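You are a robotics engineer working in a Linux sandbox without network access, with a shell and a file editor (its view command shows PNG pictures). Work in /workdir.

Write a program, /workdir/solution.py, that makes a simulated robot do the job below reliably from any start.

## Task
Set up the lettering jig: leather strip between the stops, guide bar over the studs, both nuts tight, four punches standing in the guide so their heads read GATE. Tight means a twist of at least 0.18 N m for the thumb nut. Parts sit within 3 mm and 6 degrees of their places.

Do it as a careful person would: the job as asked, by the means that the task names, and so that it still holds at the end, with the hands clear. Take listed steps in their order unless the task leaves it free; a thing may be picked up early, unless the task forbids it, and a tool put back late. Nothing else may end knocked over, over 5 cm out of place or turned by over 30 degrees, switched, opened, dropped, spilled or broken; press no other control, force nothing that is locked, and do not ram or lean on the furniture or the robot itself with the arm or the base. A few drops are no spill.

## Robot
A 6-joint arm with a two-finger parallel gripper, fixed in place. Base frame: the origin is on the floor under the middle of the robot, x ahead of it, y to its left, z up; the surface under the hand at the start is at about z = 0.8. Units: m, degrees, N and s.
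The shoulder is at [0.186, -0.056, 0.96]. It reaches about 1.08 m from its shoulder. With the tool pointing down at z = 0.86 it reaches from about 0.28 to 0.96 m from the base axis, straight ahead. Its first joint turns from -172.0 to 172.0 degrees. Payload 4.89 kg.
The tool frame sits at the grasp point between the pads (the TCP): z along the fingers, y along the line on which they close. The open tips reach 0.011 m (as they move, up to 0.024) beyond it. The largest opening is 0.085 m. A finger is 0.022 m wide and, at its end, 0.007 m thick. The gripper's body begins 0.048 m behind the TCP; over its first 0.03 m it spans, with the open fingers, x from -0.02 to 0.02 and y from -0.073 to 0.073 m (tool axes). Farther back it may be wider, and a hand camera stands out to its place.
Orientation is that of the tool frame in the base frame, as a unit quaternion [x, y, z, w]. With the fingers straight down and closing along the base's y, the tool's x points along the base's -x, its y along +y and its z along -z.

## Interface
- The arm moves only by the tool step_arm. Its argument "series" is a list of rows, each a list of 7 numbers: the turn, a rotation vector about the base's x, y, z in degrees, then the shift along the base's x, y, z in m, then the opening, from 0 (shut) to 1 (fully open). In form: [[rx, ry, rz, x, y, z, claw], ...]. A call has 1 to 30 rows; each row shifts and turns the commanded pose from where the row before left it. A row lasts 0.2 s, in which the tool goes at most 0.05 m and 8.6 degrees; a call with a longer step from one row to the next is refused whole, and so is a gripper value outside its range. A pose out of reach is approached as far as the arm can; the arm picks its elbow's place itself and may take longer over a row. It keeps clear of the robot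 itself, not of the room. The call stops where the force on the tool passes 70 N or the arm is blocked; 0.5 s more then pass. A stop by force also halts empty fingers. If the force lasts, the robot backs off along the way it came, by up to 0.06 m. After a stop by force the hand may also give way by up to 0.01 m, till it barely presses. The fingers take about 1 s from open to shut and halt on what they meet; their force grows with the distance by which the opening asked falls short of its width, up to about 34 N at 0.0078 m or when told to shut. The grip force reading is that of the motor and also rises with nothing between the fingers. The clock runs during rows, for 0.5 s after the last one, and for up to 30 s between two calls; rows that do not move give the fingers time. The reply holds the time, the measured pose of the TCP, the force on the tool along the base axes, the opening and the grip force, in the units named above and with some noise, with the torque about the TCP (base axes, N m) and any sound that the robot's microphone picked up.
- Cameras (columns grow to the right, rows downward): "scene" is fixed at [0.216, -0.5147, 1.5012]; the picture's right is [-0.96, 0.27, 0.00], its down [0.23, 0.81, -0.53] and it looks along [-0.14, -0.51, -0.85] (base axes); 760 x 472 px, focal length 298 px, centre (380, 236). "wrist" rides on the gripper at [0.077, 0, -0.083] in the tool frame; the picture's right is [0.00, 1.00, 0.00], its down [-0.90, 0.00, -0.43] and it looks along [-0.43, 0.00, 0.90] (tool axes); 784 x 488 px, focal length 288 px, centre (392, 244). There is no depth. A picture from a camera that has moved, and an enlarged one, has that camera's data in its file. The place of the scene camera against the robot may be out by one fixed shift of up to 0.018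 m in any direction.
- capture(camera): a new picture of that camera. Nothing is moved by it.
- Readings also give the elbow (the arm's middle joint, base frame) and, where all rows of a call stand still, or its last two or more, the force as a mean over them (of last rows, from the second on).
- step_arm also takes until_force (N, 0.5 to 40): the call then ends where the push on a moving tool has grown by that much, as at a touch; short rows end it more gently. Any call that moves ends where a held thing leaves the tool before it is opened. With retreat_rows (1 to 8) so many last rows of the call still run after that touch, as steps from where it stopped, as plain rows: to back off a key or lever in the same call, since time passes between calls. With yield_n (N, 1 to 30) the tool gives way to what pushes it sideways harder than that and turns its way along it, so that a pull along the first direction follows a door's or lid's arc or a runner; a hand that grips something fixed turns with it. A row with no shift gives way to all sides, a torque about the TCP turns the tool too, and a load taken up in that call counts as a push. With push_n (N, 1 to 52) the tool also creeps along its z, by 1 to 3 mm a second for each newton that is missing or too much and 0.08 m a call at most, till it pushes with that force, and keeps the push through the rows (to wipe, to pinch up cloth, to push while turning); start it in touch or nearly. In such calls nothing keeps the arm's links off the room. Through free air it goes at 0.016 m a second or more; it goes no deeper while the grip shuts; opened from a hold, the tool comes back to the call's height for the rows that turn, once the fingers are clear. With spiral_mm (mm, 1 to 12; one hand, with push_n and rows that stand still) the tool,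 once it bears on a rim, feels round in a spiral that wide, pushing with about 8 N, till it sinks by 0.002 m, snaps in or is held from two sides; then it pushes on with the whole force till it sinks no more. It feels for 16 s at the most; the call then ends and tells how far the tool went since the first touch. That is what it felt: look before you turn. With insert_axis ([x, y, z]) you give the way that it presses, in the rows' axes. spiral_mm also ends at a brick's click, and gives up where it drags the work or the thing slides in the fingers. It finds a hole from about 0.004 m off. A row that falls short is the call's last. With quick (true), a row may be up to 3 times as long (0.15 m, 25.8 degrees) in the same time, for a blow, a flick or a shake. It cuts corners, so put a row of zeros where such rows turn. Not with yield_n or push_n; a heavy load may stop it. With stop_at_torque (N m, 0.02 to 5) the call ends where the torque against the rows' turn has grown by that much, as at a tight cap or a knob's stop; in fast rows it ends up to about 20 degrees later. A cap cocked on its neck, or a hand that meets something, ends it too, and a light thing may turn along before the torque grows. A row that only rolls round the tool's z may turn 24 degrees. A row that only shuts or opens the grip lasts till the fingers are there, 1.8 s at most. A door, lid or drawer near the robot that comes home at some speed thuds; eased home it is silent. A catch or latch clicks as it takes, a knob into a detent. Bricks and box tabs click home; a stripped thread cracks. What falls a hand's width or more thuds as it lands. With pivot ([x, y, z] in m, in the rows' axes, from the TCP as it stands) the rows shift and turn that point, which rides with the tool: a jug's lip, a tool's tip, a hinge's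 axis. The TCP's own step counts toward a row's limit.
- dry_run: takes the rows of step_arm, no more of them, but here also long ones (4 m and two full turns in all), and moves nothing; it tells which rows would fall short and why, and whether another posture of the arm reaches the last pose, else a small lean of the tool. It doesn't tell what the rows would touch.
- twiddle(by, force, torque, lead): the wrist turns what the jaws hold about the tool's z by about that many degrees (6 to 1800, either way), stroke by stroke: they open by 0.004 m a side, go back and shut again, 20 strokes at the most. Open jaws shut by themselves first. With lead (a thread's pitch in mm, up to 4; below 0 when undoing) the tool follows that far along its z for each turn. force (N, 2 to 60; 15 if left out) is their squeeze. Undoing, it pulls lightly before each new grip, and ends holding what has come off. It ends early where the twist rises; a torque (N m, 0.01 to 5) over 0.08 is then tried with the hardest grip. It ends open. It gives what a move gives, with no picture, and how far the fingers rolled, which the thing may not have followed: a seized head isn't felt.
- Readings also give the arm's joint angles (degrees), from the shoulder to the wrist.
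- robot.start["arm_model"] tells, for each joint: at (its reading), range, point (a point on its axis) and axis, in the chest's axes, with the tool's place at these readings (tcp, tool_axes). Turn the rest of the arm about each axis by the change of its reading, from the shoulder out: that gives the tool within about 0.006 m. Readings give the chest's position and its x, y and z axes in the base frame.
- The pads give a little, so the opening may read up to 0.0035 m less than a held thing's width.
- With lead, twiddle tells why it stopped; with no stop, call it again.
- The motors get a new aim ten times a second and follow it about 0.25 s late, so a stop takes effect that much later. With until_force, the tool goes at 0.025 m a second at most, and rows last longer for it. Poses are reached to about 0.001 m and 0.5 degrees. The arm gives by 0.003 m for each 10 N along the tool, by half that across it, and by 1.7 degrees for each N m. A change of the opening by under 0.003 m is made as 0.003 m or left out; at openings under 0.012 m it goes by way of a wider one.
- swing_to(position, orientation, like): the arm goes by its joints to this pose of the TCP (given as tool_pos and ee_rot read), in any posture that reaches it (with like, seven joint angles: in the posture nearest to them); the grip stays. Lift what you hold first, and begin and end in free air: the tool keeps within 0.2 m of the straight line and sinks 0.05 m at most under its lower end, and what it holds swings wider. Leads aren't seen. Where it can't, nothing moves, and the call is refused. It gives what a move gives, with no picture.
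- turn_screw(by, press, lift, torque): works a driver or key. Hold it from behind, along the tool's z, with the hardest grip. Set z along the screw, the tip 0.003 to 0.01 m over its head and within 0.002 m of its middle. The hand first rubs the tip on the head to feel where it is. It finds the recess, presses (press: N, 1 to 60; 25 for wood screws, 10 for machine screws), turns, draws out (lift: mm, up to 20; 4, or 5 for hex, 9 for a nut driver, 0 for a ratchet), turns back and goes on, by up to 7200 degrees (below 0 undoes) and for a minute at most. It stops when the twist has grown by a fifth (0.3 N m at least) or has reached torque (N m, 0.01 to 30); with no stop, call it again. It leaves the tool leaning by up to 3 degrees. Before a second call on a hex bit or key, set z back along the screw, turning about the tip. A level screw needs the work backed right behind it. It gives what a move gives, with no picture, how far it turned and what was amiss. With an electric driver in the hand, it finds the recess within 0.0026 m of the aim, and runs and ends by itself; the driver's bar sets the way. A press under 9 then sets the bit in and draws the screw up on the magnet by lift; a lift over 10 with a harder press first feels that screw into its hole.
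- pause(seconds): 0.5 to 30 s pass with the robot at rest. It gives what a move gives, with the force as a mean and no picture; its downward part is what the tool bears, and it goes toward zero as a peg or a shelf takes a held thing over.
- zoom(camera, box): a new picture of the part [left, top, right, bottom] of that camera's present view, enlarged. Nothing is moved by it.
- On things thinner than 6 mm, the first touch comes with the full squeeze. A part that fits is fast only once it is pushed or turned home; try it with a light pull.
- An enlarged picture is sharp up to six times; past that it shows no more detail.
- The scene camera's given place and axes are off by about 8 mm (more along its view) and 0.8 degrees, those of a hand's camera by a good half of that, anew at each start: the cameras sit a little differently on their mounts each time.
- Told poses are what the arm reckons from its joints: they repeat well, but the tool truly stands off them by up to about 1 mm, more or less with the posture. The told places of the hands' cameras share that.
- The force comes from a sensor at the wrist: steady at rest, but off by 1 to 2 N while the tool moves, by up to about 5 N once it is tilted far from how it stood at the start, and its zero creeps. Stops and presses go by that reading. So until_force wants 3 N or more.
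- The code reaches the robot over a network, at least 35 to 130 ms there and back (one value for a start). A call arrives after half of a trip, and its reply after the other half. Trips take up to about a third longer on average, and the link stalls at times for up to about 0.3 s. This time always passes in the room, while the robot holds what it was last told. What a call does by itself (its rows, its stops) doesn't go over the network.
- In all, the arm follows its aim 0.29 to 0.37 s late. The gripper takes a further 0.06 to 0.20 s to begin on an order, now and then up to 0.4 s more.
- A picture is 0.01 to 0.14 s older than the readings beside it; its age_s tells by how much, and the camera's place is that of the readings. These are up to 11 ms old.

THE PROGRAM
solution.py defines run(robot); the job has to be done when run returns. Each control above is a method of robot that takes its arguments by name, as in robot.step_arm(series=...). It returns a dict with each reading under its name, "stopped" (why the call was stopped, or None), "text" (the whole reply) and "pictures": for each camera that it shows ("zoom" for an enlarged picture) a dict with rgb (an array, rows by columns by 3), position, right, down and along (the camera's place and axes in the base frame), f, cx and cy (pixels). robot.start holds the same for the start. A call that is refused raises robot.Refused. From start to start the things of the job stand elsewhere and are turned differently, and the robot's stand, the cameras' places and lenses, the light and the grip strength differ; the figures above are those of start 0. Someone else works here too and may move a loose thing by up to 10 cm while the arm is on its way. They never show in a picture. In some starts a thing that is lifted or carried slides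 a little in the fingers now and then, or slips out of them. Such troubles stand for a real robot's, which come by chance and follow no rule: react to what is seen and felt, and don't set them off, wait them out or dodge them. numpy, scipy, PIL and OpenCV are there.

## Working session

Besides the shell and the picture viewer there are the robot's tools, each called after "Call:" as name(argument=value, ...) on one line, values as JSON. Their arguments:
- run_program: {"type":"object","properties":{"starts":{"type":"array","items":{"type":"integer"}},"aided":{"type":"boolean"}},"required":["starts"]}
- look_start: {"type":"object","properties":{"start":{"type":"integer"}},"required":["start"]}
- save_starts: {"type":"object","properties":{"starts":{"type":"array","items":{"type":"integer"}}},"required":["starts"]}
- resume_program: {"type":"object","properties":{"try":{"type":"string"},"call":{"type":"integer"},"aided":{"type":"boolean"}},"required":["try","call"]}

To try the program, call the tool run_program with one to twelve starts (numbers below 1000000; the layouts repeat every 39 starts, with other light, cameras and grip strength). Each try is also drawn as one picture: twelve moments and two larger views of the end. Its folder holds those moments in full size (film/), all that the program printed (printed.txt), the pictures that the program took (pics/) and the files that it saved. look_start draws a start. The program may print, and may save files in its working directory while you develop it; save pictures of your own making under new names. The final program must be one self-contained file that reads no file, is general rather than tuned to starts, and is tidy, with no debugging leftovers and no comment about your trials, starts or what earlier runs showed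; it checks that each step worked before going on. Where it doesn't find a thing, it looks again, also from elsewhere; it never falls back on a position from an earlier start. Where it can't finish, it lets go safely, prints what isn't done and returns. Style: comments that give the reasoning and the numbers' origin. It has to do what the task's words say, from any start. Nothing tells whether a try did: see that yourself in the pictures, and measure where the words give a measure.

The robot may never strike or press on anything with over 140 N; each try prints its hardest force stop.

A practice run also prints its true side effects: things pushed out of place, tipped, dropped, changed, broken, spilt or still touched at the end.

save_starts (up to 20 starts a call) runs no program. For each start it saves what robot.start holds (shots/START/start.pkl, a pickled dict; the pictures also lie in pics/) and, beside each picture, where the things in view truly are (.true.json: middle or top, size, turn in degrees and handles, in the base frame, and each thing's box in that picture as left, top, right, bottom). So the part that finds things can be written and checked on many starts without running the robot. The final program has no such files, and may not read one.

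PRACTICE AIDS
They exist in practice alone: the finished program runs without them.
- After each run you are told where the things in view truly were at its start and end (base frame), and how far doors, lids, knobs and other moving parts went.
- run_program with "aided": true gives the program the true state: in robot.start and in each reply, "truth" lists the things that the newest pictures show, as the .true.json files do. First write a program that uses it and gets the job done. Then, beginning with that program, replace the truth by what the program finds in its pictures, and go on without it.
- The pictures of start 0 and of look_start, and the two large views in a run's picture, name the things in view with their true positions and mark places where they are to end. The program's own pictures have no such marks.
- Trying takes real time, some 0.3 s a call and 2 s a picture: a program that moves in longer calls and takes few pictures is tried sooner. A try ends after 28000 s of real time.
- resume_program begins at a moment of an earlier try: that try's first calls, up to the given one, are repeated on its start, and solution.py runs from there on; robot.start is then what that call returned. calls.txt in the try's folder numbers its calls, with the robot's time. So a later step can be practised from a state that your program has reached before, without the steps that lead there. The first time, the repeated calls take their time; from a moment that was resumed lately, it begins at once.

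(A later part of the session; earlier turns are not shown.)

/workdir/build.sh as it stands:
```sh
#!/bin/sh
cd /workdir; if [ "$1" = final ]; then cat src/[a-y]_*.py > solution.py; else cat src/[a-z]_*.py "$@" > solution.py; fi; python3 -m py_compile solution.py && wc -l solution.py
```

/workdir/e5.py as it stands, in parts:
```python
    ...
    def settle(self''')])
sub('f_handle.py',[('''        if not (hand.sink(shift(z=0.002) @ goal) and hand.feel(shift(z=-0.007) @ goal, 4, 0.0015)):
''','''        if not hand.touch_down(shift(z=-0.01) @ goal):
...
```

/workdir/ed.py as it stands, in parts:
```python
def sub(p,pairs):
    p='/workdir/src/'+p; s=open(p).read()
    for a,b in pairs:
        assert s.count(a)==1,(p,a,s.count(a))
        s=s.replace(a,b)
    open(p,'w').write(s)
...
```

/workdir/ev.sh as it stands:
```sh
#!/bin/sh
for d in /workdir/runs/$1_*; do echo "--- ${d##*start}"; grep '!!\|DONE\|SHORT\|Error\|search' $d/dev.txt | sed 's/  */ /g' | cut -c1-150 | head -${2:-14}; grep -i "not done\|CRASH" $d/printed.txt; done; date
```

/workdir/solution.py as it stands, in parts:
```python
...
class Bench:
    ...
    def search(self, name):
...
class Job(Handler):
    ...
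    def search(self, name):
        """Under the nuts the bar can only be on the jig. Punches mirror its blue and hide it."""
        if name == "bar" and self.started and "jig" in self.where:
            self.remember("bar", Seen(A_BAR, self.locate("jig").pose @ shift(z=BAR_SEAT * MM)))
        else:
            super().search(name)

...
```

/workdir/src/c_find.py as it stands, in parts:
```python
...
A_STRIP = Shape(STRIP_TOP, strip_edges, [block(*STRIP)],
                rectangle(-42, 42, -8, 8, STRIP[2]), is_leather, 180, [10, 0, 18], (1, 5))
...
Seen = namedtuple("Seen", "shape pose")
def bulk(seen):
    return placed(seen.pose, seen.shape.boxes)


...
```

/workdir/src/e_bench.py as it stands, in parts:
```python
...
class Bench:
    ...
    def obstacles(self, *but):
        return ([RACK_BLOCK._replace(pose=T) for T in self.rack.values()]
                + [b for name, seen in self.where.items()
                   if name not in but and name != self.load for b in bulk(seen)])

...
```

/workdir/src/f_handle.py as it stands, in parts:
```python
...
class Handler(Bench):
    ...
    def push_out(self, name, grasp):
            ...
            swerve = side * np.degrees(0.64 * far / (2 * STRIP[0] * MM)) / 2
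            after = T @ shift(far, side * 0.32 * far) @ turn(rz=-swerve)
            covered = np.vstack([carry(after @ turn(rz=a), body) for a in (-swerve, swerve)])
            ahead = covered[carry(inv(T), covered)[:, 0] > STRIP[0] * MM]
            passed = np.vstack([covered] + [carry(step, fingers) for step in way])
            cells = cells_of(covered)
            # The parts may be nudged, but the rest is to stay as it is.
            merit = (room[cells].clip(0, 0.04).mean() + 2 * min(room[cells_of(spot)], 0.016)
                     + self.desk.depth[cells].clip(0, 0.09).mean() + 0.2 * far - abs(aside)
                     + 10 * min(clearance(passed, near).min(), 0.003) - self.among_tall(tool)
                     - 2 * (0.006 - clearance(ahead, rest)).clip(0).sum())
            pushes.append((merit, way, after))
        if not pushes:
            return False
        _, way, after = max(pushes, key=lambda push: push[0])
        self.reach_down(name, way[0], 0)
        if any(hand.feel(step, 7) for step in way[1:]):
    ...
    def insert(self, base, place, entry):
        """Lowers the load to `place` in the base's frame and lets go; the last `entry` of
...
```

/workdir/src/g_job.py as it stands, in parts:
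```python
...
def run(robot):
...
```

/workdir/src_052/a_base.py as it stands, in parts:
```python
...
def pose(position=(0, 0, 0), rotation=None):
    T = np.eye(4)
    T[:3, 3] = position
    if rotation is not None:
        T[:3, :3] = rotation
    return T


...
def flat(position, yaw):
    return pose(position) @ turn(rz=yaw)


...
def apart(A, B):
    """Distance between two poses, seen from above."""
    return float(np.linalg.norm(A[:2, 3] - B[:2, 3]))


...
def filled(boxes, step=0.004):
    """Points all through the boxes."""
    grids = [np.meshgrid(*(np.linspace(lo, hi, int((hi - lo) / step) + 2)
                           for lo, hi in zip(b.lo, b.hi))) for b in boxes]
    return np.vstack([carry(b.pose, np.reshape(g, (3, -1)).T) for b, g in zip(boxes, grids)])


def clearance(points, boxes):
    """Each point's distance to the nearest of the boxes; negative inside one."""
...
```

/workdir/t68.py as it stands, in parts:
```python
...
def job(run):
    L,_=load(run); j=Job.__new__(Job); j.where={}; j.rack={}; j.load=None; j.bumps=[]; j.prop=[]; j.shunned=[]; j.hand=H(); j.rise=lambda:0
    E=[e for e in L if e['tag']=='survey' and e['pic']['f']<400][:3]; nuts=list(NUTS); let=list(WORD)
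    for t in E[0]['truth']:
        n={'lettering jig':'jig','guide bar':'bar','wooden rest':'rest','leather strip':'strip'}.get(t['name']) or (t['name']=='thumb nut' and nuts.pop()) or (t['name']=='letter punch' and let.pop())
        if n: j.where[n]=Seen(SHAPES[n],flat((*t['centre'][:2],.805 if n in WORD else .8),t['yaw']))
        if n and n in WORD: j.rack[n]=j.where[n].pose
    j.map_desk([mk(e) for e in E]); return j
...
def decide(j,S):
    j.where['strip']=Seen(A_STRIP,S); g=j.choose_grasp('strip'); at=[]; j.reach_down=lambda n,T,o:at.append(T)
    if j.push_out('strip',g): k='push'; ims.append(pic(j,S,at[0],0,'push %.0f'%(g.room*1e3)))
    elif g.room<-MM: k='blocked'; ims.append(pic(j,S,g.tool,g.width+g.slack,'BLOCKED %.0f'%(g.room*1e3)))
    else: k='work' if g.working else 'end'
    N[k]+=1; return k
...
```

View /workdir/v/b.png

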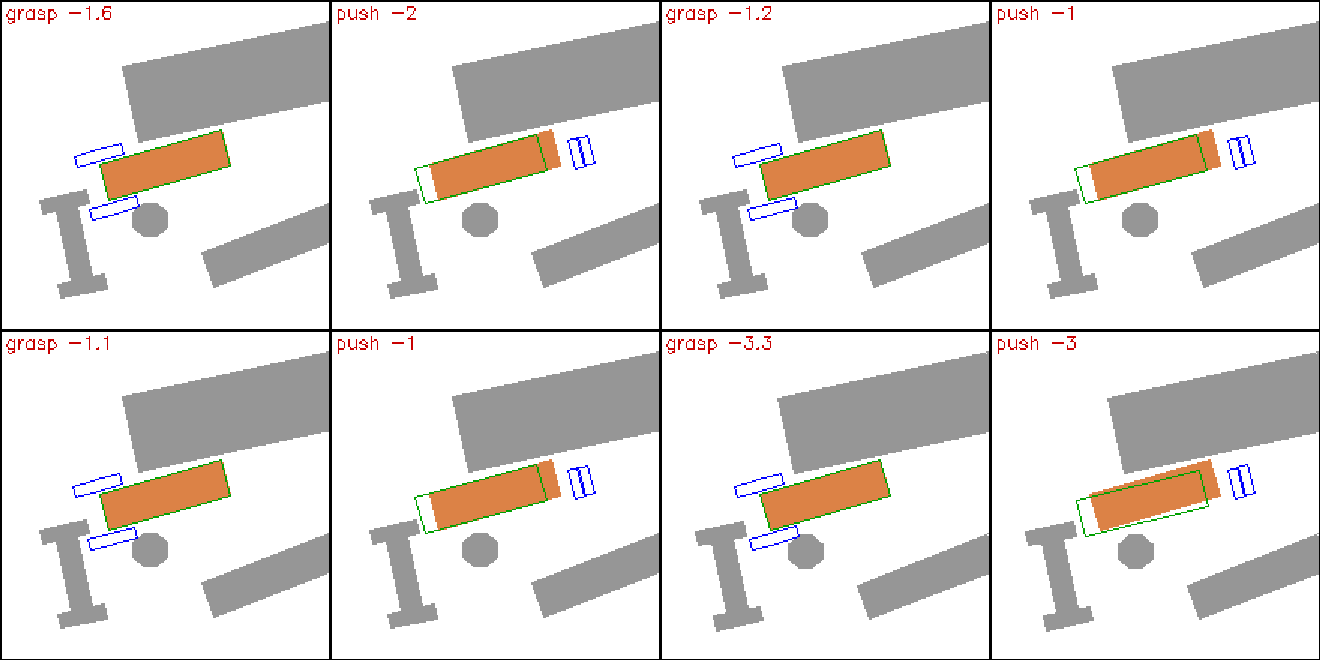

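View /workdir/v/a.png

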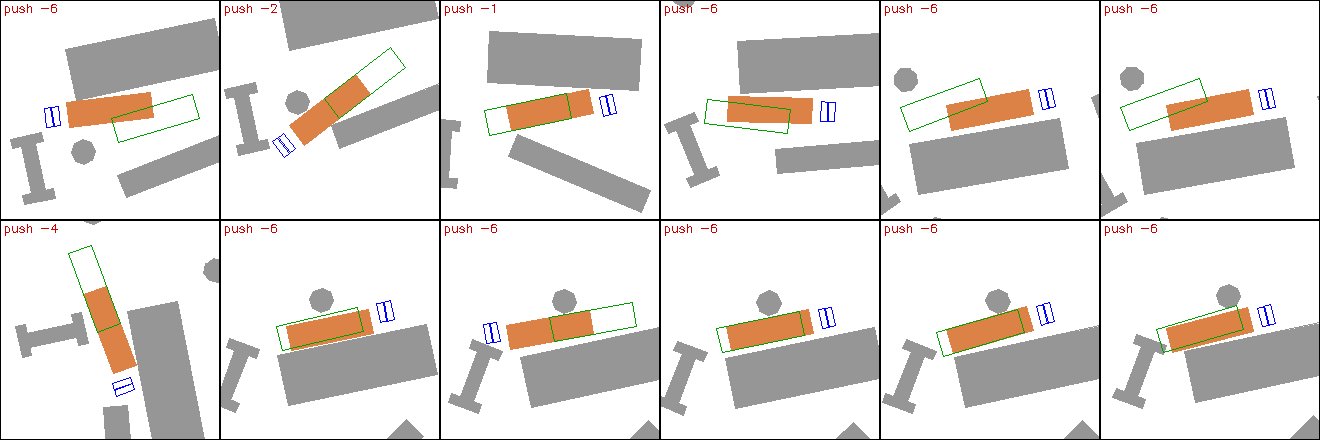

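```bash
cd /workdir && cat > t70.py <<'E'
from t68 import *
import multiprocessing as mp
def chain(j,S):
    out=[]
    for _ in range(7):
        k=decide(j,S)
        if k!='push': return out+[k]
        A=j.where['strip'].pose; out.append('%.0f(%.0f)'%(apart(A,S)*1e3,clearance(filled(bulk(Seen(A_STRIP,A))),bulk(j.where['rest'])).min()*1e3)); S=A
    return out
def one(run):
    rng=np.random.default_rng(abs(hash(run[-3:]))%1000); j=job(run); t0=time.time(); res=[]
    if 'rest' not in j.where: return []
    a,b=j.where['rest'].pose[:3,3],j.where['jig'].pose[:3,3]
    while time.time()-t0<300:
        S=flat(a+(b-a)*rng.uniform(.2,.9)+rng.normal(0,.02,3)*[1,1,0],rng.uniform(0,180))
        if 0<clearance(filled(bulk(Seen(A_STRIP,S))),j.obstacles('strip')).min()<.012: res.append(chain(j,S))
    return res
if __name__=='__main__':
    R=sum(mp.Pool(4).map(one,('052_start181','052_start182','049_start1152','049_start1111')),[])
    print(len(R)); [print(r) for r in R if len(r)>1 or r==['blocked']]
E
nproc; OMP_NUM_THREADS=1 OPENBLAS_NUM_THREADS=1 timeout 560 python3 t70.py; ./build.sh
```

```text
2
117
['13(15)', '13(3)', 'end']
['12(2)', 'end']
['blocked']
['55(11)', 'end']
['13(17)', 'end']
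['55(10)', 'work']
['13(18)', 'end']
['13(70)', 'end']
['58(134)', 'work']
['13(21)', 'end']
['29(6)', 'work']
['13(53)', 'end']
['55(96)', '58(150)', 'work']
['13(-0)', 'end']
['55(57)', '58(35)', 'work']
['12(10)', '13(-1)', 'end']
['55(91)', '58(145)', 'work']
2432 solution.py
```

```bash
cd /workdir && cat > /tmp/e.py <<'E'
import sys; sys.path.insert(0,'/workdir')
from ed import *
sub('f_handle.py',[("""+ 0.2 * far - abs(aside)""","""+ 0.8 * far - abs(aside)""")])
E
python3 /tmp/e.py && sed -i 's/abs(hash(run\[-3:\]))%1000/int(run[-3:])/' t70.py && OMP_NUM_THREADS=1 OPENBLAS_NUM_THREADS=1 timeout 560 python3 t70.py; ./build.sh
```

```text
124
['58(86)', 'work']
['28(8)', 'end']
['58(98)', 'work']
['58(88)', 'work']
['55(6)', 'work']
['55(11)', 'work']
['12(17)', '13(5)', 'work']
['58(91)', 'work']
['55(13)', 'work']
['55(71)', '58(130)', 'work']
['55(81)', '55(136)', '58(80)', 'work']
['55(13)', 'work']
['55(12)', 'end']
['58(105)', 'work']
['12(-1)', 'end']
['55(14)', 'work']
['55(95)', 'work']
['55(93)', '58(147)', 'work']
['55(103)', '58(158)', 'work']
['12(19)', '12(8)', '13(-2)', 'end']
['55(96)', '58(151)', 'work']
['13(-1)', 'end']
2432 solution.py
```

Call:
resume_program(try="051_start181", call=59, aided=true)

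```text
start 181: the program ran to its end; ended at 1330 s after 585 calls; force stops 0; side effects: none; picture: runs/055_start181/film.png
truly, at the start (base frame, m): lettering jig middle [0.497, -0.719, 0.826], turned 168.0 degrees; leather strip middle [0.35, -0.574, 0.812], turned -74.0 degrees; guide bar middle [0.552, -0.592, 0.809], turned 159.0 degrees; letter punch middle [0.674, -0.643, 0.835], turned 153.0 degrees; letter punch middle [0.695, -0.6, 0.835], turned 153.0 degrees; letter punch middle [0.716, -0.664, 0.835], turned 153.0 degrees; letter punch middle [0.738, -0.622, 0.835], turned 153.0 degrees; thumb nut middle [0.329, -0.807, 0.808], turned -15.0 degrees; thumb nut middle [0.42, -0.603, 0.808], turned -71.0 degrees; wooden rest middle [0.357, -0.582, 0.805], turned -102.0 degrees; badge blank middle [0.097, -0.772, 0.803], turned 168.0 degrees; badge blank middle [0.165, -0.787, 0.803], turned 168.0 degrees
truly, at the end (base frame, m): lettering jig middle [0.497, -0.719, 0.826], turned 168.0 degrees; leather strip middle [0.497, -0.719, 0.817], turned -13.0 degrees; guide bar middle [0.497, -0.719, 0.828], turned 168.0 degrees; letter punch middle [0.535, -0.728, 0.849], turned 168.0 degrees; letter punch middle [0.51, -0.722, 0.849], turned 167.0 degrees; letter punch middle [0.484, -0.717, 0.849], turned 168.0 degrees; letter punch middle [0.459, -0.711, 0.849], turned 168.0 degrees; thumb nut middle [0.424, -0.704, 0.845], turned -3.0 degrees; thumb nut middle [0.569, -0.735, 0.845], turned -113.0 degrees; wooden rest middle [0.357, -0.582, 0.805], turned -102.0 degrees; pencil middle [0.501, -0.96, 0.895], turned -12.0 degrees; pencil middle [0.545, -0.97, 0.895], turned -12.0 degrees; leather key fob middle [0.409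, -0.941, 0.802], turned 168.0 degrees; punch rack middle [0.706, -0.632, 0.81], turned 153.0 degrees; pencil middle [0.589, -0.979, 0.895], turned -12.0 degrees; pencil stand middle [0.545, -0.97, 0.825], turned 168.0 degrees
trouble: a part slipped out of the fingers
trouble: a part slipped out of the fingers
trouble: a part slipped out of the fingers
```

```bash
cd /workdir && ./ev.sh 055 | cut -c1-200; ./build.sh final && cp -r src src_056 && cp solution.py final_c.py && awk 'length>100{print FILENAME": "FNR}' solution.py; python3 -m pyflakes solution.py 2>&1 | head; python3 - <<'E'
import ast,re,collections
s=open('solution.py').read(); t=ast.parse(s)
c=collections.Counter(n.id for n in ast.walk(t) if isinstance(n,ast.Name) and isinstance(n.ctx,ast.Load))
c.update(n.attr for n in ast.walk(t) if isinstance(n,ast.Attribute) and isinstance(n.ctx,ast.Load))
d={n.name for n in ast.walk(t) if isinstance(n,(ast.FunctionDef,ast.ClassDef))}|{n.id for n in ast.walk(t) if isinstance(n,ast.Name) and isinstance(n.ctx,ast.Store)}|{n.attr for n in ast.walk(t) if isinstance(n,ast.Attribute) and isinstance(n.ctx,ast.Store)}
print('unused:',[x for x in d if not c[x]])
print([l for l in s.splitlines() if re.search(r'truth|open\(|pickle|DEV|start \d|trial',l)])
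E
```

```text
--- 181
 183.5 !! a part slipped out of the fingers ['lay_strip', 'fetch', 'take', 'ferry', 'fly', 'follow', 'step'] [378.6 -632.2 862.7 y164.6 t169.7]
 184.9 search strip
 242.1 !! a part slipped out of the fingers ['lay_strip', 'fetch', 'take', 'ferry', 'fly', 'follow', 'step'] [380.3 -632.8 862.0 y164.1 t179.7]
 243.6 search strip
 335.1 !! a part slipped out of the fingers ['lay_strip', 'insert', 'ferry', 'fly', 'follow', 'step'] [303.3 -630.7 855.1 y100.4 t179.7]
 336.5 search strip
1330.2 == DONE
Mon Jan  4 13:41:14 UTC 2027
2356 solution.py
python3.13: No module named pyflakes
unused: ['_', 'run']
[]
```

Call:
run_program(starts=[193,194,195,196,197,198,199,200,201,202,203,204])

```text
start 193: the program ran to its end; ended at 953 s after 416 calls; force stops 0; side effects: none; picture: runs/056_start193/film.png
truly, at the start (base frame, m): lettering jig middle [0.577, -0.437, 0.826], turned -3.0 degrees; leather strip middle [0.369, -0.388, 0.812], turned -78.0 degrees; guide bar middle [0.549, -0.311, 0.809], turned -159.0 degrees; letter punch middle [0.685, -0.306, 0.835], turned 147.0 degrees; letter punch middle [0.712, -0.266, 0.835], turned 147.0 degrees; letter punch middle [0.725, -0.332, 0.835], turned 147.0 degrees; letter punch middle [0.752, -0.292, 0.835], turned 147.0 degrees; thumb nut middle [0.532, -0.558, 0.808], turned -11.0 degrees; thumb nut middle [0.418, -0.337, 0.808], turned 9.0 degrees; wooden rest middle [0.369, -0.388, 0.805], turned -78.0 degrees; badge blank middle [0.321, -0.59, 0.803], turned -173.0 degrees
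truly, at the end (base frame, m): lettering jig middle [0.577, -0.437, 0.826], turned -3.0 degrees; leather strip middle [0.576, -0.437, 0.817], turned -4.0 degrees; guide bar middle [0.577, -0.437, 0.828], turned 176.0 degrees; letter punch middle [0.615, -0.44, 0.849], turned 176.0 degrees; letter punch middle [0.59, -0.438, 0.849], turned 176.0 degrees; letter punch middle [0.564, -0.436, 0.849], turned 177.0 degrees; letter punch middle [0.538, -0.435, 0.849], turned 177.0 degrees; thumb nut middle [0.651, -0.441, 0.845], turned -55.0 degrees; thumb nut middle [0.503, -0.432, 0.845], turned -27.0 degrees; pencil middle [0.626, -0.656, 0.895], turned 7.0 degrees; pencil middle [0.67, -0.651, 0.895], turned 7.0 degrees; wooden rest middle [0.369, -0.388, 0.805], turned -78.0 degrees; punch rack middle [0.719, -0.299, 0.81], turned 147.0 degrees; pencil middle [0.715, -0.646, 0.895], turned 7.0 degrees; pencil stand middle [0.67, -0.651, 0.825], turned -173.0 degrees; leather key fob middle [0.531, -0.667, 0.802], turned -173.0 degrees

start 194: the program ran to its end; ended at 987 s after 418 calls; force stops 0; side effects: none; picture: runs/056_start194/film.png
truly, at the start (base frame, m): lettering jig middle [0.468, -0.513, 0.826], turned 173.0 degrees; leather strip middle [0.323, -0.469, 0.812], turned -95.0 degrees; guide bar middle [0.466, -0.419, 0.809], turned 162.0 degrees; letter punch middle [0.61, -0.414, 0.835], turned 145.0 degrees; letter punch middle [0.637, -0.375, 0.835], turned 145.0 degrees; letter punch middle [0.65, -0.442, 0.835], turned 145.0 degrees; letter punch middle [0.677, -0.402, 0.835], turned 145.0 degrees; thumb nut middle [0.378, -0.626, 0.808], turned 132.0 degrees; thumb nut middle [0.257, -0.369, 0.808], turned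 26.0 degrees; wooden rest middle [0.323, -0.469, 0.805], turned -95.0 degrees; punch rack middle [0.643, -0.408, 0.81], turned 145.0 degrees; pencil middle [0.492, -0.753, 0.895], turned -7.0 degrees; pencil middle [0.537, -0.758, 0.895], turned -7.0 degrees; pencil middle [0.581, -0.764, 0.895], turned -7.0 degrees; leather key fob middle [0.398, -0.741, 0.802], turned 173.0 degrees; leather key fob middle [0.338, -0.733, 0.802], turned 173.0 degrees
truly, at the end (base frame, m): lettering jig middle [0.467, -0.513, 0.826], turned 173.0 degrees; leather strip middle [0.467, -0.513, 0.817], turned -8.0 degrees; guide bar middle [0.468, -0.513, 0.828], turned 172.0 degrees; letter punch middle [0.507, -0.518, 0.849], turned 172.0 degrees; letter punch middle [0.481, -0.514, 0.849], turned 173.0 degrees; letter punch middle [0.455, -0.511, 0.849], turned 173.0 degrees; letter punch middle [0.43, -0.508, 0.849], turned 173.0 degrees; thumb nut middle [0.394, -0.503, 0.845], turned 94.0 degrees; thumb nut middle [0.541, -0.522, 0.845], turned -11.0 degrees; wooden rest middle [0.323, -0.469, 0.805], turned -95.0 degrees; pencil middle [0.492, -0.753, 0.895], turned -7.0 degrees; pencil middle [0.537, -0.758, 0.895], turned -7.0 degrees; punch rack middle [0.643, -0.408, 0.81], turned 145.0 degrees; leather key fob middle [0.398, -0.741, 0.802], turned 173.0 degrees; pencil middle [0.581, -0.764, 0.895], turned -7.0 degrees; pencil stand middle [0.537, -0.758, 0.825], turned 173.0 degrees

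start 195: the program ran to its end; ended at 965 s after 419 calls; force stops 0; side effects: none; picture: runs/056_start195/film.png
truly, at the start (base frame, m): lettering jig middle [0.377, -0.684, 0.826], turned -2.0 degrees; leather strip middle [0.154, -0.602, 0.812], turned -76.0 degrees; guide bar middle [0.401, -0.559, 0.809], turned -161.0 degrees; letter punch middle [0.515, -0.699, 0.835], turned 171.0 degrees; letter punch middle [0.522, -0.651, 0.835], turned 171.0 degrees; letter punch middle [0.562, -0.706, 0.835], turned 171.0 degrees; letter punch middle [0.57, -0.659, 0.835], turned 171.0 degrees; thumb nut middle [0.294, -0.773, 0.808], turned -58.0 degrees; thumb nut middle [0.178, -0.754, 0.808], turned -29.0 degrees
truly, at the end (base frame, m): lettering jig middle [0.377, -0.683, 0.826], turned -2.0 degrees; leather strip middle [0.377, -0.684, 0.817], turned -2.0 degrees; guide bar middle [0.377, -0.683, 0.828], turned 178.0 degrees; letter punch middle [0.415, -0.685, 0.849], turned 178.0 degrees; letter punch middle [0.389, -0.683, 0.849], turned 178.0 degrees; letter punch middle [0.364, -0.682, 0.849], turned 178.0 degrees; letter punch middle [0.337, -0.682, 0.849], turned 178.0 degrees; thumb nut middle [0.451, -0.685, 0.845], turned -100.0 degrees; thumb nut middle [0.303, -0.681, 0.845], turned -50.0 degrees; pencil middle [0.38, -0.908, 0.895], turned -12.0 degrees; punch rack middle [0.542, -0.679, 0.81], turned 171.0 degrees; pencil middle [0.424, -0.917, 0.895], turned -12.0 degrees; leather key fob middle [0.287, -0.889, 0.802], turned 168.0 degrees; pencil middle [0.468, -0.926, 0.895], turned -12.0 degrees; pencil stand middle [0.424, -0.917, 0.825], turned 168.0 degrees; wooden rest middle [0.154, -0.602, 0.805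], turned -76.0 degrees

start 196: the program ran to its end; ended at 938 s after 424 calls; force stops 0; side effects: none; picture: runs/056_start196/film.png
truly, at the start (base frame, m): lettering jig middle [0.537, -0.564, 0.826], turned 169.0 degrees; leather strip middle [0.356, -0.421, 0.812], turned -90.0 degrees; guide bar middle [0.596, -0.427, 0.809], turned -13.0 degrees; letter punch middle [0.718, -0.584, 0.835], turned 162.0 degrees; letter punch middle [0.733, -0.538, 0.835], turned 162.0 degrees; letter punch middle [0.764, -0.599, 0.835], turned 162.0 degrees; letter punch middle [0.779, -0.553, 0.835], turned 162.0 degrees; thumb nut middle [0.393, -0.518, 0.808], turned 2.0 degrees; thumb nut middle [0.344, -0.518, 0.808], turned -15.0 degrees; wooden rest middle [0.356, -0.421, 0.805], turned -90.0 degrees; badge blank middle [0.207, -0.637, 0.803], turned 169.0 degrees; badge blank middle [0.138, -0.623, 0.803], turned 169.0 degrees; badge blank middle [0.276, -0.65, 0.803], turned 169.0 degrees; booklet middle [0.017, -0.62, 0.802], turned 169.0 degrees
truly, at the end (base frame, m): lettering jig middle [0.537, -0.564, 0.826], turned 169.0 degrees; leather strip middle [0.536, -0.564, 0.817], turned -12.0 degrees; guide bar middle [0.538, -0.564, 0.828], turned -12.0 degrees; letter punch middle [0.576, -0.572, 0.849], turned 168.0 degrees; letter punch middle [0.55, -0.567, 0.849], turned 168.0 degrees; letter punch middle [0.525, -0.562, 0.849], turned 168.0 degrees; letter punch middle [0.5, -0.556, 0.849], turned 168.0 degrees; thumb nut middle [0.465, -0.549, 0.845], turned -12.0 degrees; thumb nut middle [0.61, -0.578, 0.845], turned -46.0 degrees; pencil middle [0.546, -0.805, 0.895], turned -11.0 degrees; pencil middle [0.59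, -0.814, 0.895], turned -11.0 degrees; wooden rest middle [0.356, -0.421, 0.805], turned -90.0 degrees; punch rack middle [0.748, -0.568, 0.81], turned 162.0 degrees; leather key fob middle [0.453, -0.787, 0.802], turned 169.0 degrees; pencil stand middle [0.59, -0.814, 0.825], turned 169.0 degrees; pencil middle [0.634, -0.823, 0.895], turned -11.0 degrees

start 197: the program ran to its end; ended at 953 s after 418 calls; force stops 0; side effects: none; picture: runs/056_start197/film.png
truly, at the start (base frame, m): lettering jig middle [0.652, -0.434, 0.826], turned -173.0 degrees; leather strip middle [0.461, -0.346, 0.812], turned -90.0 degrees; guide bar middle [0.623, -0.289, 0.809], turned 178.0 degrees; letter punch middle [0.809, -0.338, 0.835], turned -157.0 degrees; letter punch middle [0.791, -0.294, 0.835], turned -157.0 degrees; letter punch middle [0.854, -0.32, 0.835], turned -157.0 degrees; letter punch middle [0.835, -0.276, 0.835], turned -157.0 degrees; thumb nut middle [0.605, -0.548, 0.808], turned -76.0 degrees; thumb nut middle [0.493, -0.456, 0.808], turned -25.0 degrees
truly, at the end (base frame, m): lettering jig middle [0.652, -0.433, 0.826], turned -174.0 degrees; leather strip middle [0.651, -0.434, 0.817], turned 6.0 degrees; guide bar middle [0.653, -0.433, 0.828], turned -174.0 degrees; letter punch middle [0.691, -0.429, 0.849], turned -174.0 degrees; letter punch middle [0.666, -0.432, 0.849], turned -174.0 degrees; letter punch middle [0.64, -0.435, 0.849], turned -174.0 degrees; letter punch middle [0.614, -0.437, 0.849], turned -174.0 degrees; thumb nut middle [0.726, -0.425, 0.845], turned -128.0 degrees; thumb nut middle [0.578, -0.441, 0.845], turned -47.0 degrees; pencil middle [0.734, -0.661, 0.895], turned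 7.0 degrees; wooden rest middle [0.461, -0.346, 0.805], turned -90.0 degrees; pencil middle [0.778, -0.656, 0.895], turned 7.0 degrees; punch rack middle [0.822, -0.307, 0.81], turned -157.0 degrees; leather key fob middle [0.639, -0.672, 0.802], turned -173.0 degrees; pencil middle [0.823, -0.651, 0.895], turned 7.0 degrees; pencil stand middle [0.778, -0.656, 0.825], turned -173.0 degrees

start 198: the program ran to its end; ended at 1003 s after 430 calls; force stops 0; side effects: none; picture: runs/056_start198/film.png
truly, at the start (base frame, m): lettering jig middle [0.346, -0.718, 0.826], turned 168.0 degrees; leather strip middle [0.135, -0.688, 0.812], turned -86.0 degrees; guide bar middle [0.389, -0.574, 0.809], turned 157.0 degrees; letter punch middle [0.489, -0.733, 0.835], turned 137.0 degrees; letter punch middle [0.521, -0.698, 0.835], turned 137.0 degrees; letter punch middle [0.524, -0.766, 0.835], turned 137.0 degrees; letter punch middle [0.556, -0.73, 0.835], turned 137.0 degrees; thumb nut middle [0.269, -0.836, 0.808], turned -45.0 degrees; thumb nut middle [0.206, -0.766, 0.808], turned -17.0 degrees; wooden rest middle [0.135, -0.688, 0.805], turned -86.0 degrees
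truly, at the end (base frame, m): lettering jig middle [0.346, -0.717, 0.826], turned 168.0 degrees; leather strip middle [0.346, -0.717, 0.817], turned -12.0 degrees; guide bar middle [0.346, -0.718, 0.828], turned 168.0 degrees; letter punch middle [0.385, -0.726, 0.849], turned 167.0 degrees; letter punch middle [0.359, -0.72, 0.849], turned 168.0 degrees; letter punch middle [0.334, -0.715, 0.849], turned 168.0 degrees; letter punch middle [0.308, -0.709, 0.849], turned 168.0 degrees; thumb nut middle [0.419, -0.733, 0.845], turned -82.0 degrees; thumb nut middle [0.274, -0.702, 0.845], turned -49.0 degrees; punch rack middle [0.523, -0.732, 0.81], turned 137.0 degrees; pencil middle [0.35, -0.959, 0.895], turned -12.0 degrees; pencil middle [0.394, -0.969, 0.895], turned -12.0 degrees; leather key fob middle [0.257, -0.939, 0.802], turned 168.0 degrees; pencil middle [0.437, -0.978, 0.895], turned -12.0 degrees; pencil stand middle [0.394, -0.969, 0.825], turned 168.0 degrees; leather key fob middle [0.198, -0.926, 0.802], turned 168.0 degrees

start 199: the program ran to its end; ended at 1460 s after 729 calls; force stops 0; side effects: none; picture: runs/056_start199/film.png
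truly, at the start (base frame, m): lettering jig middle [0.369, -0.552, 0.826], turned -8.0 degrees; leather strip middle [0.185, -0.463, 0.802], turned 106.0 degrees; guide bar middle [0.395, -0.46, 0.809], turned 160.0 degrees; letter punch middle [0.546, -0.48, 0.835], turned 156.0 degrees; letter punch middle [0.565, -0.436, 0.835], turned 156.0 degrees; letter punch middle [0.59, -0.5, 0.835], turned 156.0 degrees; letter punch middle [0.609, -0.456, 0.835], turned 156.0 degrees; thumb nut middle [0.227, -0.597, 0.808], turned 23.0 degrees; thumb nut middle [0.147, -0.543, 0.808], turned 69.0 degrees; wooden rest middle [0.237, -0.427, 0.805], turned -100.0 degrees; punch rack middle [0.577, -0.468, 0.81], turned 156.0 degrees
truly, at the end (base frame, m): lettering jig middle [0.359, -0.551, 0.826], turned -7.0 degrees; leather strip middle [0.36, -0.552, 0.817], turned 173.0 degrees; guide bar middle [0.359, -0.552, 0.828], turned 173.0 degrees; letter punch middle [0.398, -0.556, 0.849], turned 173.0 degrees; letter punch middle [0.372, -0.553, 0.849], turned 173.0 degrees; letter punch middle [0.346, -0.55, 0.849], turned 173.0 degrees; letter punch middle [0.321, -0.547, 0.849], turned 173.0 degrees; thumb nut middle [0.433, -0.56, 0.845], turned -10.0 degrees; thumb nut middle [0.286, -0.542, 0.845], turned 40.0 degrees; wooden rest middle [0.237, -0.427, 0.805], turned -100.0 degrees; pencil middle [0.397, -0.798, 0.895], turned -10.0 degrees; leather key fob middle [0.304, -0.783, 0.802], turned 170.0 degrees; pencil middle [0.442, -0.806, 0.895], turned -10.0 degrees; leather key fob middle [0.245, -0.773, 0.802], turned 170.0 degrees; punch rack middle [0.577, -0.468, 0.81], turned 156.0 degrees; pencil stand middle [0.442, -0.806, 0.825], turned 170.0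 degrees
trouble: a part slipped out of the fingers
trouble: the jig is no longer where it was
trouble: a part slipped out of the fingers
trouble: a part slipped out of the fingers
trouble: a part slipped out of the fingers

start 200: the program ran to its end; ended at 985 s after 414 calls; force stops 0; side effects: none; picture: runs/056_start200/film.png
truly, at the start (base frame, m): lettering jig middle [0.4, -0.657, 0.826], turned 176.0 degrees; leather strip middle [0.272, -0.545, 0.812], turned -77.0 degrees; guide bar middle [0.42, -0.523, 0.809], turned 139.0 degrees; letter punch middle [0.562, -0.716, 0.835], turned -157.0 degrees; letter punch middle [0.543, -0.672, 0.835], turned -157.0 degrees; letter punch middle [0.606, -0.697, 0.835], turned -157.0 degrees; letter punch middle [0.587, -0.652, 0.835], turned -157.0 degrees; thumb nut middle [0.309, -0.757, 0.808], turned 10.0 degrees; thumb nut middle [0.254, -0.663, 0.808], turned 11.0 degrees; wooden rest middle [0.272, -0.545, 0.805], turned -77.0 degrees
truly, at the end (base frame, m): lettering jig middle [0.4, -0.656, 0.826], turned 175.0 degrees; leather strip middle [0.401, -0.656, 0.817], turned -5.0 degrees; guide bar middle [0.4, -0.656, 0.828], turned 175.0 degrees; letter punch middle [0.439, -0.66, 0.849], turned 175.0 degrees; letter punch middle [0.413, -0.657, 0.849], turned 175.0 degrees; letter punch middle [0.388, -0.655, 0.849], turned 175.0 degrees; letter punch middle [0.361, -0.653, 0.849], turned 175.0 degrees; thumb nut middle [0.474, -0.662, 0.845], turned -47.0 degrees; thumb nut middle [0.326, -0.65, 0.845], turned -22.0 degrees; wooden rest middle [0.272, -0.545, 0.805], turned -77.0 degrees; punch rack middle [0.575, -0.684, 0.81], turned -157.0 degrees; pencil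 middle [0.438, -0.895, 0.895], turned -4.0 degrees; pencil middle [0.483, -0.898, 0.895], turned -4.0 degrees; leather key fob middle [0.343, -0.888, 0.802], turned 176.0 degrees; pencil middle [0.528, -0.902, 0.895], turned -4.0 degrees; pencil stand middle [0.483, -0.898, 0.825], turned 176.0 degrees

start 201: the program ran to its end; ended at 976 s after 404 calls; force stops 0; side effects: none; picture: runs/056_start201/film.png
truly, at the start (base frame, m): lettering jig middle [0.46, -0.546, 0.826], turned -51.0 degrees; leather strip middle [0.329, -0.44, 0.812], turned -86.0 degrees; guide bar middle [0.525, -0.38, 0.809], turned -1.0 degrees; letter punch middle [0.646, -0.542, 0.835], turned -159.0 degrees; letter punch middle [0.629, -0.497, 0.835], turned -159.0 degrees; letter punch middle [0.69, -0.525, 0.835], turned -159.0 degrees; letter punch middle [0.673, -0.48, 0.835], turned -159.0 degrees; thumb nut middle [0.341, -0.622, 0.808], turned 6.0 degrees; thumb nut middle [0.265, -0.545, 0.808], turned 114.0 degrees; wooden rest middle [0.329, -0.44, 0.805], turned -86.0 degrees; badge blank middle [0.244, -0.681, 0.803], turned -178.0 degrees
truly, at the end (base frame, m): lettering jig middle [0.46, -0.546, 0.826], turned -51.0 degrees; leather strip middle [0.459, -0.547, 0.817], turned -51.0 degrees; guide bar middle [0.46, -0.546, 0.828], turned -52.0 degrees; letter punch middle [0.484, -0.577, 0.849], turned 128.0 degrees; letter punch middle [0.468, -0.557, 0.849], turned 128.0 degrees; letter punch middle [0.452, -0.536, 0.849], turned 128.0 degrees; letter punch middle [0.436, -0.515, 0.849], turned 128.0 degrees; thumb nut middle [0.506, -0.604, 0.845], turned -40.0 degrees; thumb nut middle [0.414, -0.489, 0.845], turned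 92.0 degrees; wooden rest middle [0.329, -0.44, 0.805], turned -85.0 degrees; punch rack middle [0.66, -0.511, 0.81], turned -159.0 degrees; pencil middle [0.543, -0.769, 0.895], turned 2.0 degrees; pencil middle [0.588, -0.768, 0.895], turned 2.0 degrees; leather key fob middle [0.448, -0.773, 0.802], turned -178.0 degrees; leather key fob middle [0.388, -0.775, 0.802], turned -178.0 degrees; pencil stand middle [0.588, -0.768, 0.825], turned -178.0 degrees

start 202: the program ran to its end; ended at 960 s after 428 calls; force stops 0; side effects: none; picture: runs/056_start202/film.png
truly, at the start (base frame, m): lettering jig middle [0.543, -0.625, 0.826], turned -60.0 degrees; leather strip middle [0.329, -0.478, 0.812], turned -97.0 degrees; guide bar middle [0.505, -0.459, 0.809], turned 158.0 degrees; letter punch middle [0.704, -0.564, 0.835], turned 164.0 degrees; letter punch middle [0.717, -0.518, 0.835], turned 164.0 degrees; letter punch middle [0.75, -0.577, 0.835], turned 164.0 degrees; letter punch middle [0.763, -0.531, 0.835], turned 164.0 degrees; thumb nut middle [0.435, -0.516, 0.808], turned 12.0 degrees; thumb nut middle [0.308, -0.63, 0.808], turned -175.0 degrees
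truly, at the end (base frame, m): lettering jig middle [0.543, -0.625, 0.826], turned -60.0 degrees; leather strip middle [0.542, -0.626, 0.817], turned -60.0 degrees; guide bar middle [0.543, -0.626, 0.828], turned 120.0 degrees; letter punch middle [0.562, -0.66, 0.849], turned 120.0 degrees; letter punch middle [0.549, -0.637, 0.849], turned 120.0 degrees; letter punch middle [0.536, -0.615, 0.849], turned 120.0 degrees; letter punch middle [0.524, -0.593, 0.849], turned 120.0 degrees; thumb nut middle [0.581, -0.689, 0.845], turned -41.0 degrees; thumb nut middle [0.506, -0.562, 0.845], turned 154.0 degrees; pencil middle [0.521, -0.85, 0.895], turned -11.0 degrees; pencil middle [0.565, -0.859, 0.895], turned -11.0 degrees; punch rack middle [0.734, -0.548, 0.81], turned 164.0 degrees; pencil middle [0.609, -0.868, 0.895], turned -11.0 degrees; pencil stand middle [0.565, -0.859, 0.825], turned 169.0 degrees; leather key fob middle [0.428, -0.832, 0.802], turned 169.0 degrees; wooden rest middle [0.329, -0.478, 0.805], turned -97.0 degrees

start 203: the program ran to its end; ended at 994 s after 428 calls; force stops 0; side effects: none; picture: runs/056_start203/film.png
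truly, at the start (base frame, m): lettering jig middle [0.479, -0.477, 0.826], turned 177.0 degrees; leather strip middle [0.249, -0.475, 0.812], turned -71.0 degrees; guide bar middle [0.534, -0.376, 0.809], turned 172.0 degrees; letter punch middle [0.631, -0.535, 0.835], turned 144.0 degrees; letter punch middle [0.659, -0.496, 0.835], turned 144.0 degrees; letter punch middle [0.67, -0.563, 0.835], turned 144.0 degrees; letter punch middle [0.698, -0.525, 0.835], turned 144.0 degrees; thumb nut middle [0.432, -0.546, 0.808], turned 2.0 degrees; thumb nut middle [0.384, -0.608, 0.808], turned -25.0 degrees; wooden rest middle [0.249, -0.475, 0.805], turned -71.0 degrees; badge blank middle [0.232, -0.598, 0.803], turned 177.0 degrees; badge blank middle [0.162, -0.594, 0.803], turned 177.0 degrees; badge blank middle [0.092, -0.59, 0.803], turned 177.0 degrees; booklet middle [-0.029, -0.604, 0.802], turned 177.0 degrees; leather key fob middle [0.306, -0.703, 0.802], turned 177.0 degrees; leather key fob middle [0.366, -0.706, 0.802], turned 177.0 degrees
truly, at the end (base frame, m): lettering jig middle [0.479, -0.477, 0.826], turned 176.0 degrees; leather strip middle [0.479, -0.477, 0.817], turned -4.0 degrees; guide bar middle [0.479, -0.477, 0.828], turned 176.0 degrees; letter punch middle [0.518, -0.48, 0.849], turned 177.0 degrees; letter punch middle [0.492, -0.478, 0.849], turned 176.0 degrees; letter punch middle [0.466, -0.477, 0.849], turned 176.0 degrees; letter punch middle [0.44, -0.475, 0.849], turned 176.0 degrees; thumb nut middle [0.553, -0.481, 0.845], turned -41.0 degrees; thumb nut middle [0.405, -0.472, 0.845], turned -6.0 degrees; pencil middle [0.521, -0.715, 0.895], turned -3.0 degrees; punch rack middle [0.664, -0.53, 0.81], turned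 144.0 degrees; pencil middle [0.566, -0.717, 0.895], turned -3.0 degrees; wooden rest middle [0.249, -0.475, 0.805], turned -71.0 degrees; leather key fob middle [0.426, -0.709, 0.802], turned 177.0 degrees; pencil middle [0.61, -0.72, 0.895], turned -3.0 degrees; pencil stand middle [0.566, -0.717, 0.825], turned 177.0 degrees
truly, parts that move: laminator power switch slides from 0 (shut) to 14 (open) mm: 0 at the start, 0 to 0 on the way, 0 at the end

start 204: the program ran to its end; ended at 1721 s after 769 calls; force stops 0; side effects: none; picture: runs/056_start204/film.png
truly, at the start (base frame, m): lettering jig middle [0.504, -0.576, 0.826], turned 167.0 degrees; leather strip middle [0.382, -0.439, 0.812], turned -125.0 degrees; guide bar middle [0.571, -0.455, 0.809], turned -51.0 degrees; letter punch middle [0.671, -0.623, 0.835], turned 164.0 degrees; letter punch middle [0.685, -0.577, 0.835], turned 164.0 degrees; letter punch middle [0.717, -0.637, 0.835], turned 164.0 degrees; letter punch middle [0.731, -0.59, 0.835], turned 164.0 degrees; thumb nut middle [0.352, -0.594, 0.808], turned 86.0 degrees; thumb nut middle [0.291, -0.445, 0.808], turned -44.0 degrees
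truly, at the end (base frame, m): lettering jig middle [0.503, -0.575, 0.826], turned 167.0 degrees; leather strip middle [0.504, -0.575, 0.817], turned -14.0 degrees; guide bar middle [0.504, -0.575, 0.828], turned -14.0 degrees; letter punch middle [0.542, -0.584, 0.849], turned 166.0 degrees; letter punch middle [0.517, -0.579, 0.849], turned 166.0 degrees; letter punch middle [0.491, -0.572, 0.849], turned 167.0 degrees; letter punch middle [0.466, -0.565, 0.849], turned 166.0 degrees; thumb nut middle [0.431, -0.558, 0.845], turned 97.0 degrees; thumb nut middle [0.575, -0.592, 0.845], turned -93.0 degrees; wooden rest middle [0.382, -0.439, 0.805], turned -125.0 degrees; pencil middle [0.504, -0.817, 0.895], turned -13.0 degrees; punch rack middle [0.701, -0.607, 0.81], turned 164.0 degrees; pencil middle [0.548, -0.827, 0.895], turned -13.0 degrees; leather key fob middle [0.412, -0.796, 0.802], turned 167.0 degrees; pencil stand middle [0.548, -0.827, 0.825], turned 167.0 degrees; pencil middle [0.592, -0.837, 0.895], turned -13.0 degrees
trouble: a part slipped out of the fingers
```

```bash
cd /workdir && cat ends.py; python3 ends.py 056 && grep -l "not done" runs/056_*/printed.txt
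```

```text
from lib import *
import sys
ims=[]
for d in sorted(glob.glob(f'runs/{sys.argv[1]}_*')):
    im=np.array(Image.open(sorted(glob.glob(d+'/pics/*.png'))[-1]).convert('RGB'))
    f=np.array(Image.open(d+'/film.png').convert('RGB'))[600:,640:][30:330,170:470].copy()
    f=np.ascontiguousarray(f[::-1,::-1]); cv2.putText(f,d[-3:],(4,16),0,.6,(255,255,255),2); ims.append(f)
sheet(ims,4,s=1.15)
```

View /workdir/v/a.png

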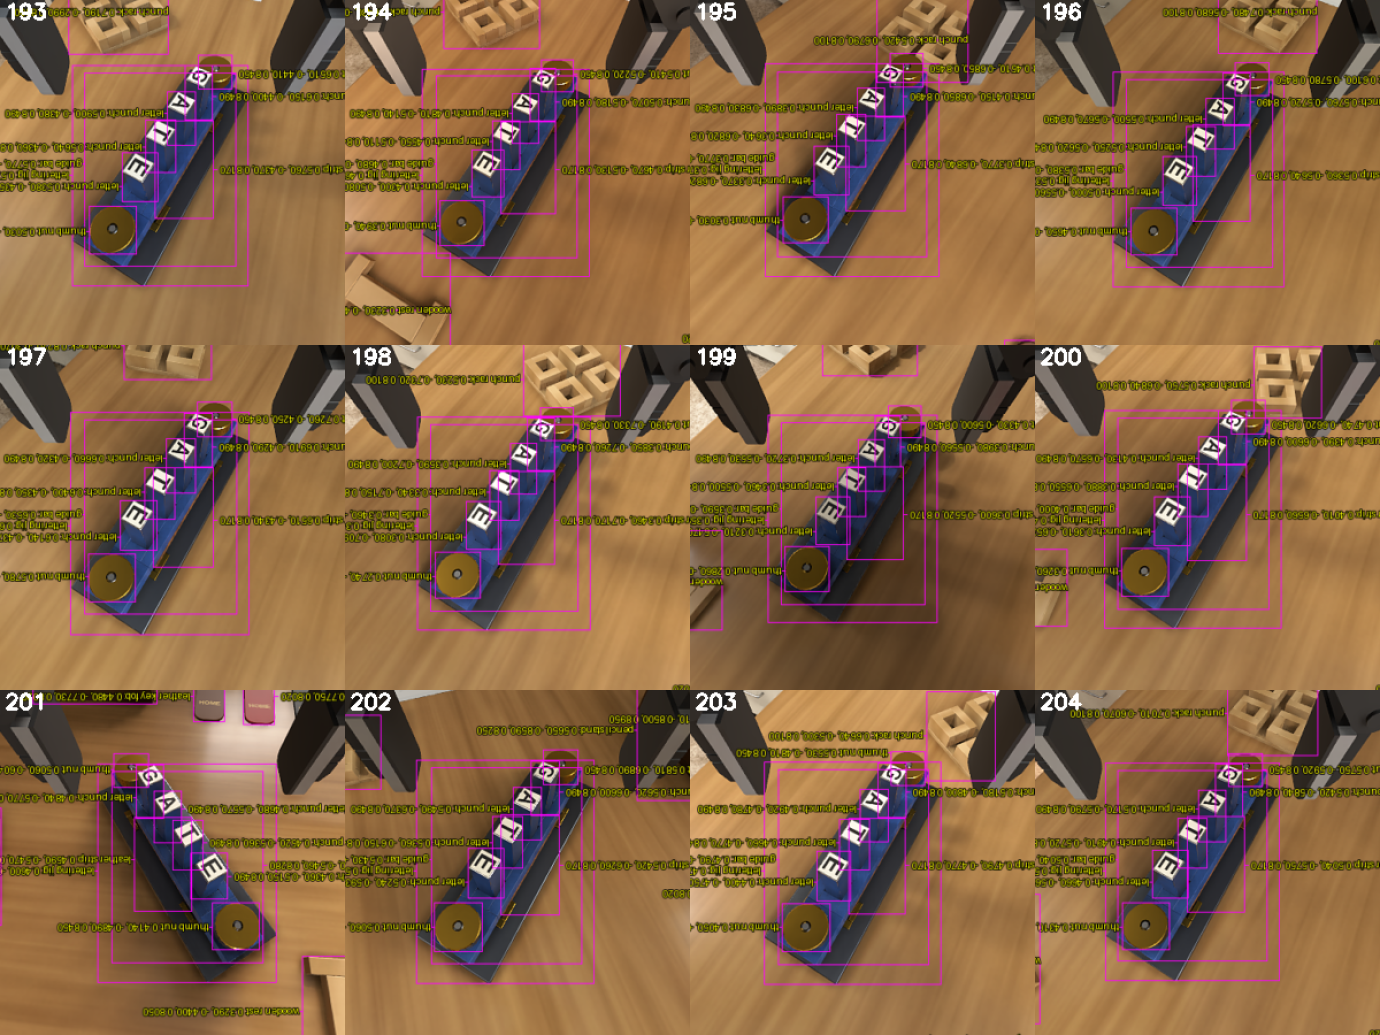

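```bash
cd /workdir && cat runs/056_start199/printed.txt; awk '{print $1,$2,$4}' runs/056_start199/calls.txt | awk '$3=="twiddle"||$3=="capture"' | tr '\n' ';' | cut -c1-1500; echo; echo; awk '{print $1,$2,$4}' runs/056_start204/calls.txt | awk '$3=="twiddle"||$3=="capture"' | tr '\n' ';' | cut -c1-1500; ls runs/056_start199/pics | wc -l; ls runs/056_start204/pics | wc -l
```

```text
trouble: a part slipped out of the fingers
trouble: the jig is no longer where it was
trouble: a part slipped out of the fingers
trouble: a part slipped out of the fingers
trouble: a part slipped out of the fingers
2 2.9 capture;13 22.3 capture;25 31.6 capture;28 34.8 capture;94 140.3 capture;97 143.2 capture;99 145.8 capture;240 411.8 twiddle;242 459.1 twiddle;293 591.6 twiddle;295 627.9 twiddle;313 695.7 twiddle;315 717.4 twiddle;317 731.1 twiddle;324 789.7 twiddle;331 816.4 twiddle;338 840.2 twiddle;345 861.1 twiddle;352 883.3 twiddle;460 1048.0 capture;463 1050.9 capture;465 1053.5 capture;510 1126.5 capture;513 1129.4 capture;515 1132.0 capture;583 1240.8 capture;586 1243.7 capture;588 1246.3 capture;


2 3.2 capture;13 22.1 capture;23 30.5 capture;25 33.7 capture;80 136.6 capture;83 139.5 capture;85 142.0 capture;266 546.1 twiddle;270 583.1 twiddle;345 771.3 twiddle;349 819.9 twiddle;380 929.6 twiddle;386 947.5 twiddle;396 1008.0 twiddle;401 1033.4 twiddle;411 1067.4 twiddle;421 1099.1 twiddle;431 1127.9 twiddle;441 1157.1 twiddle;
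456
266
```

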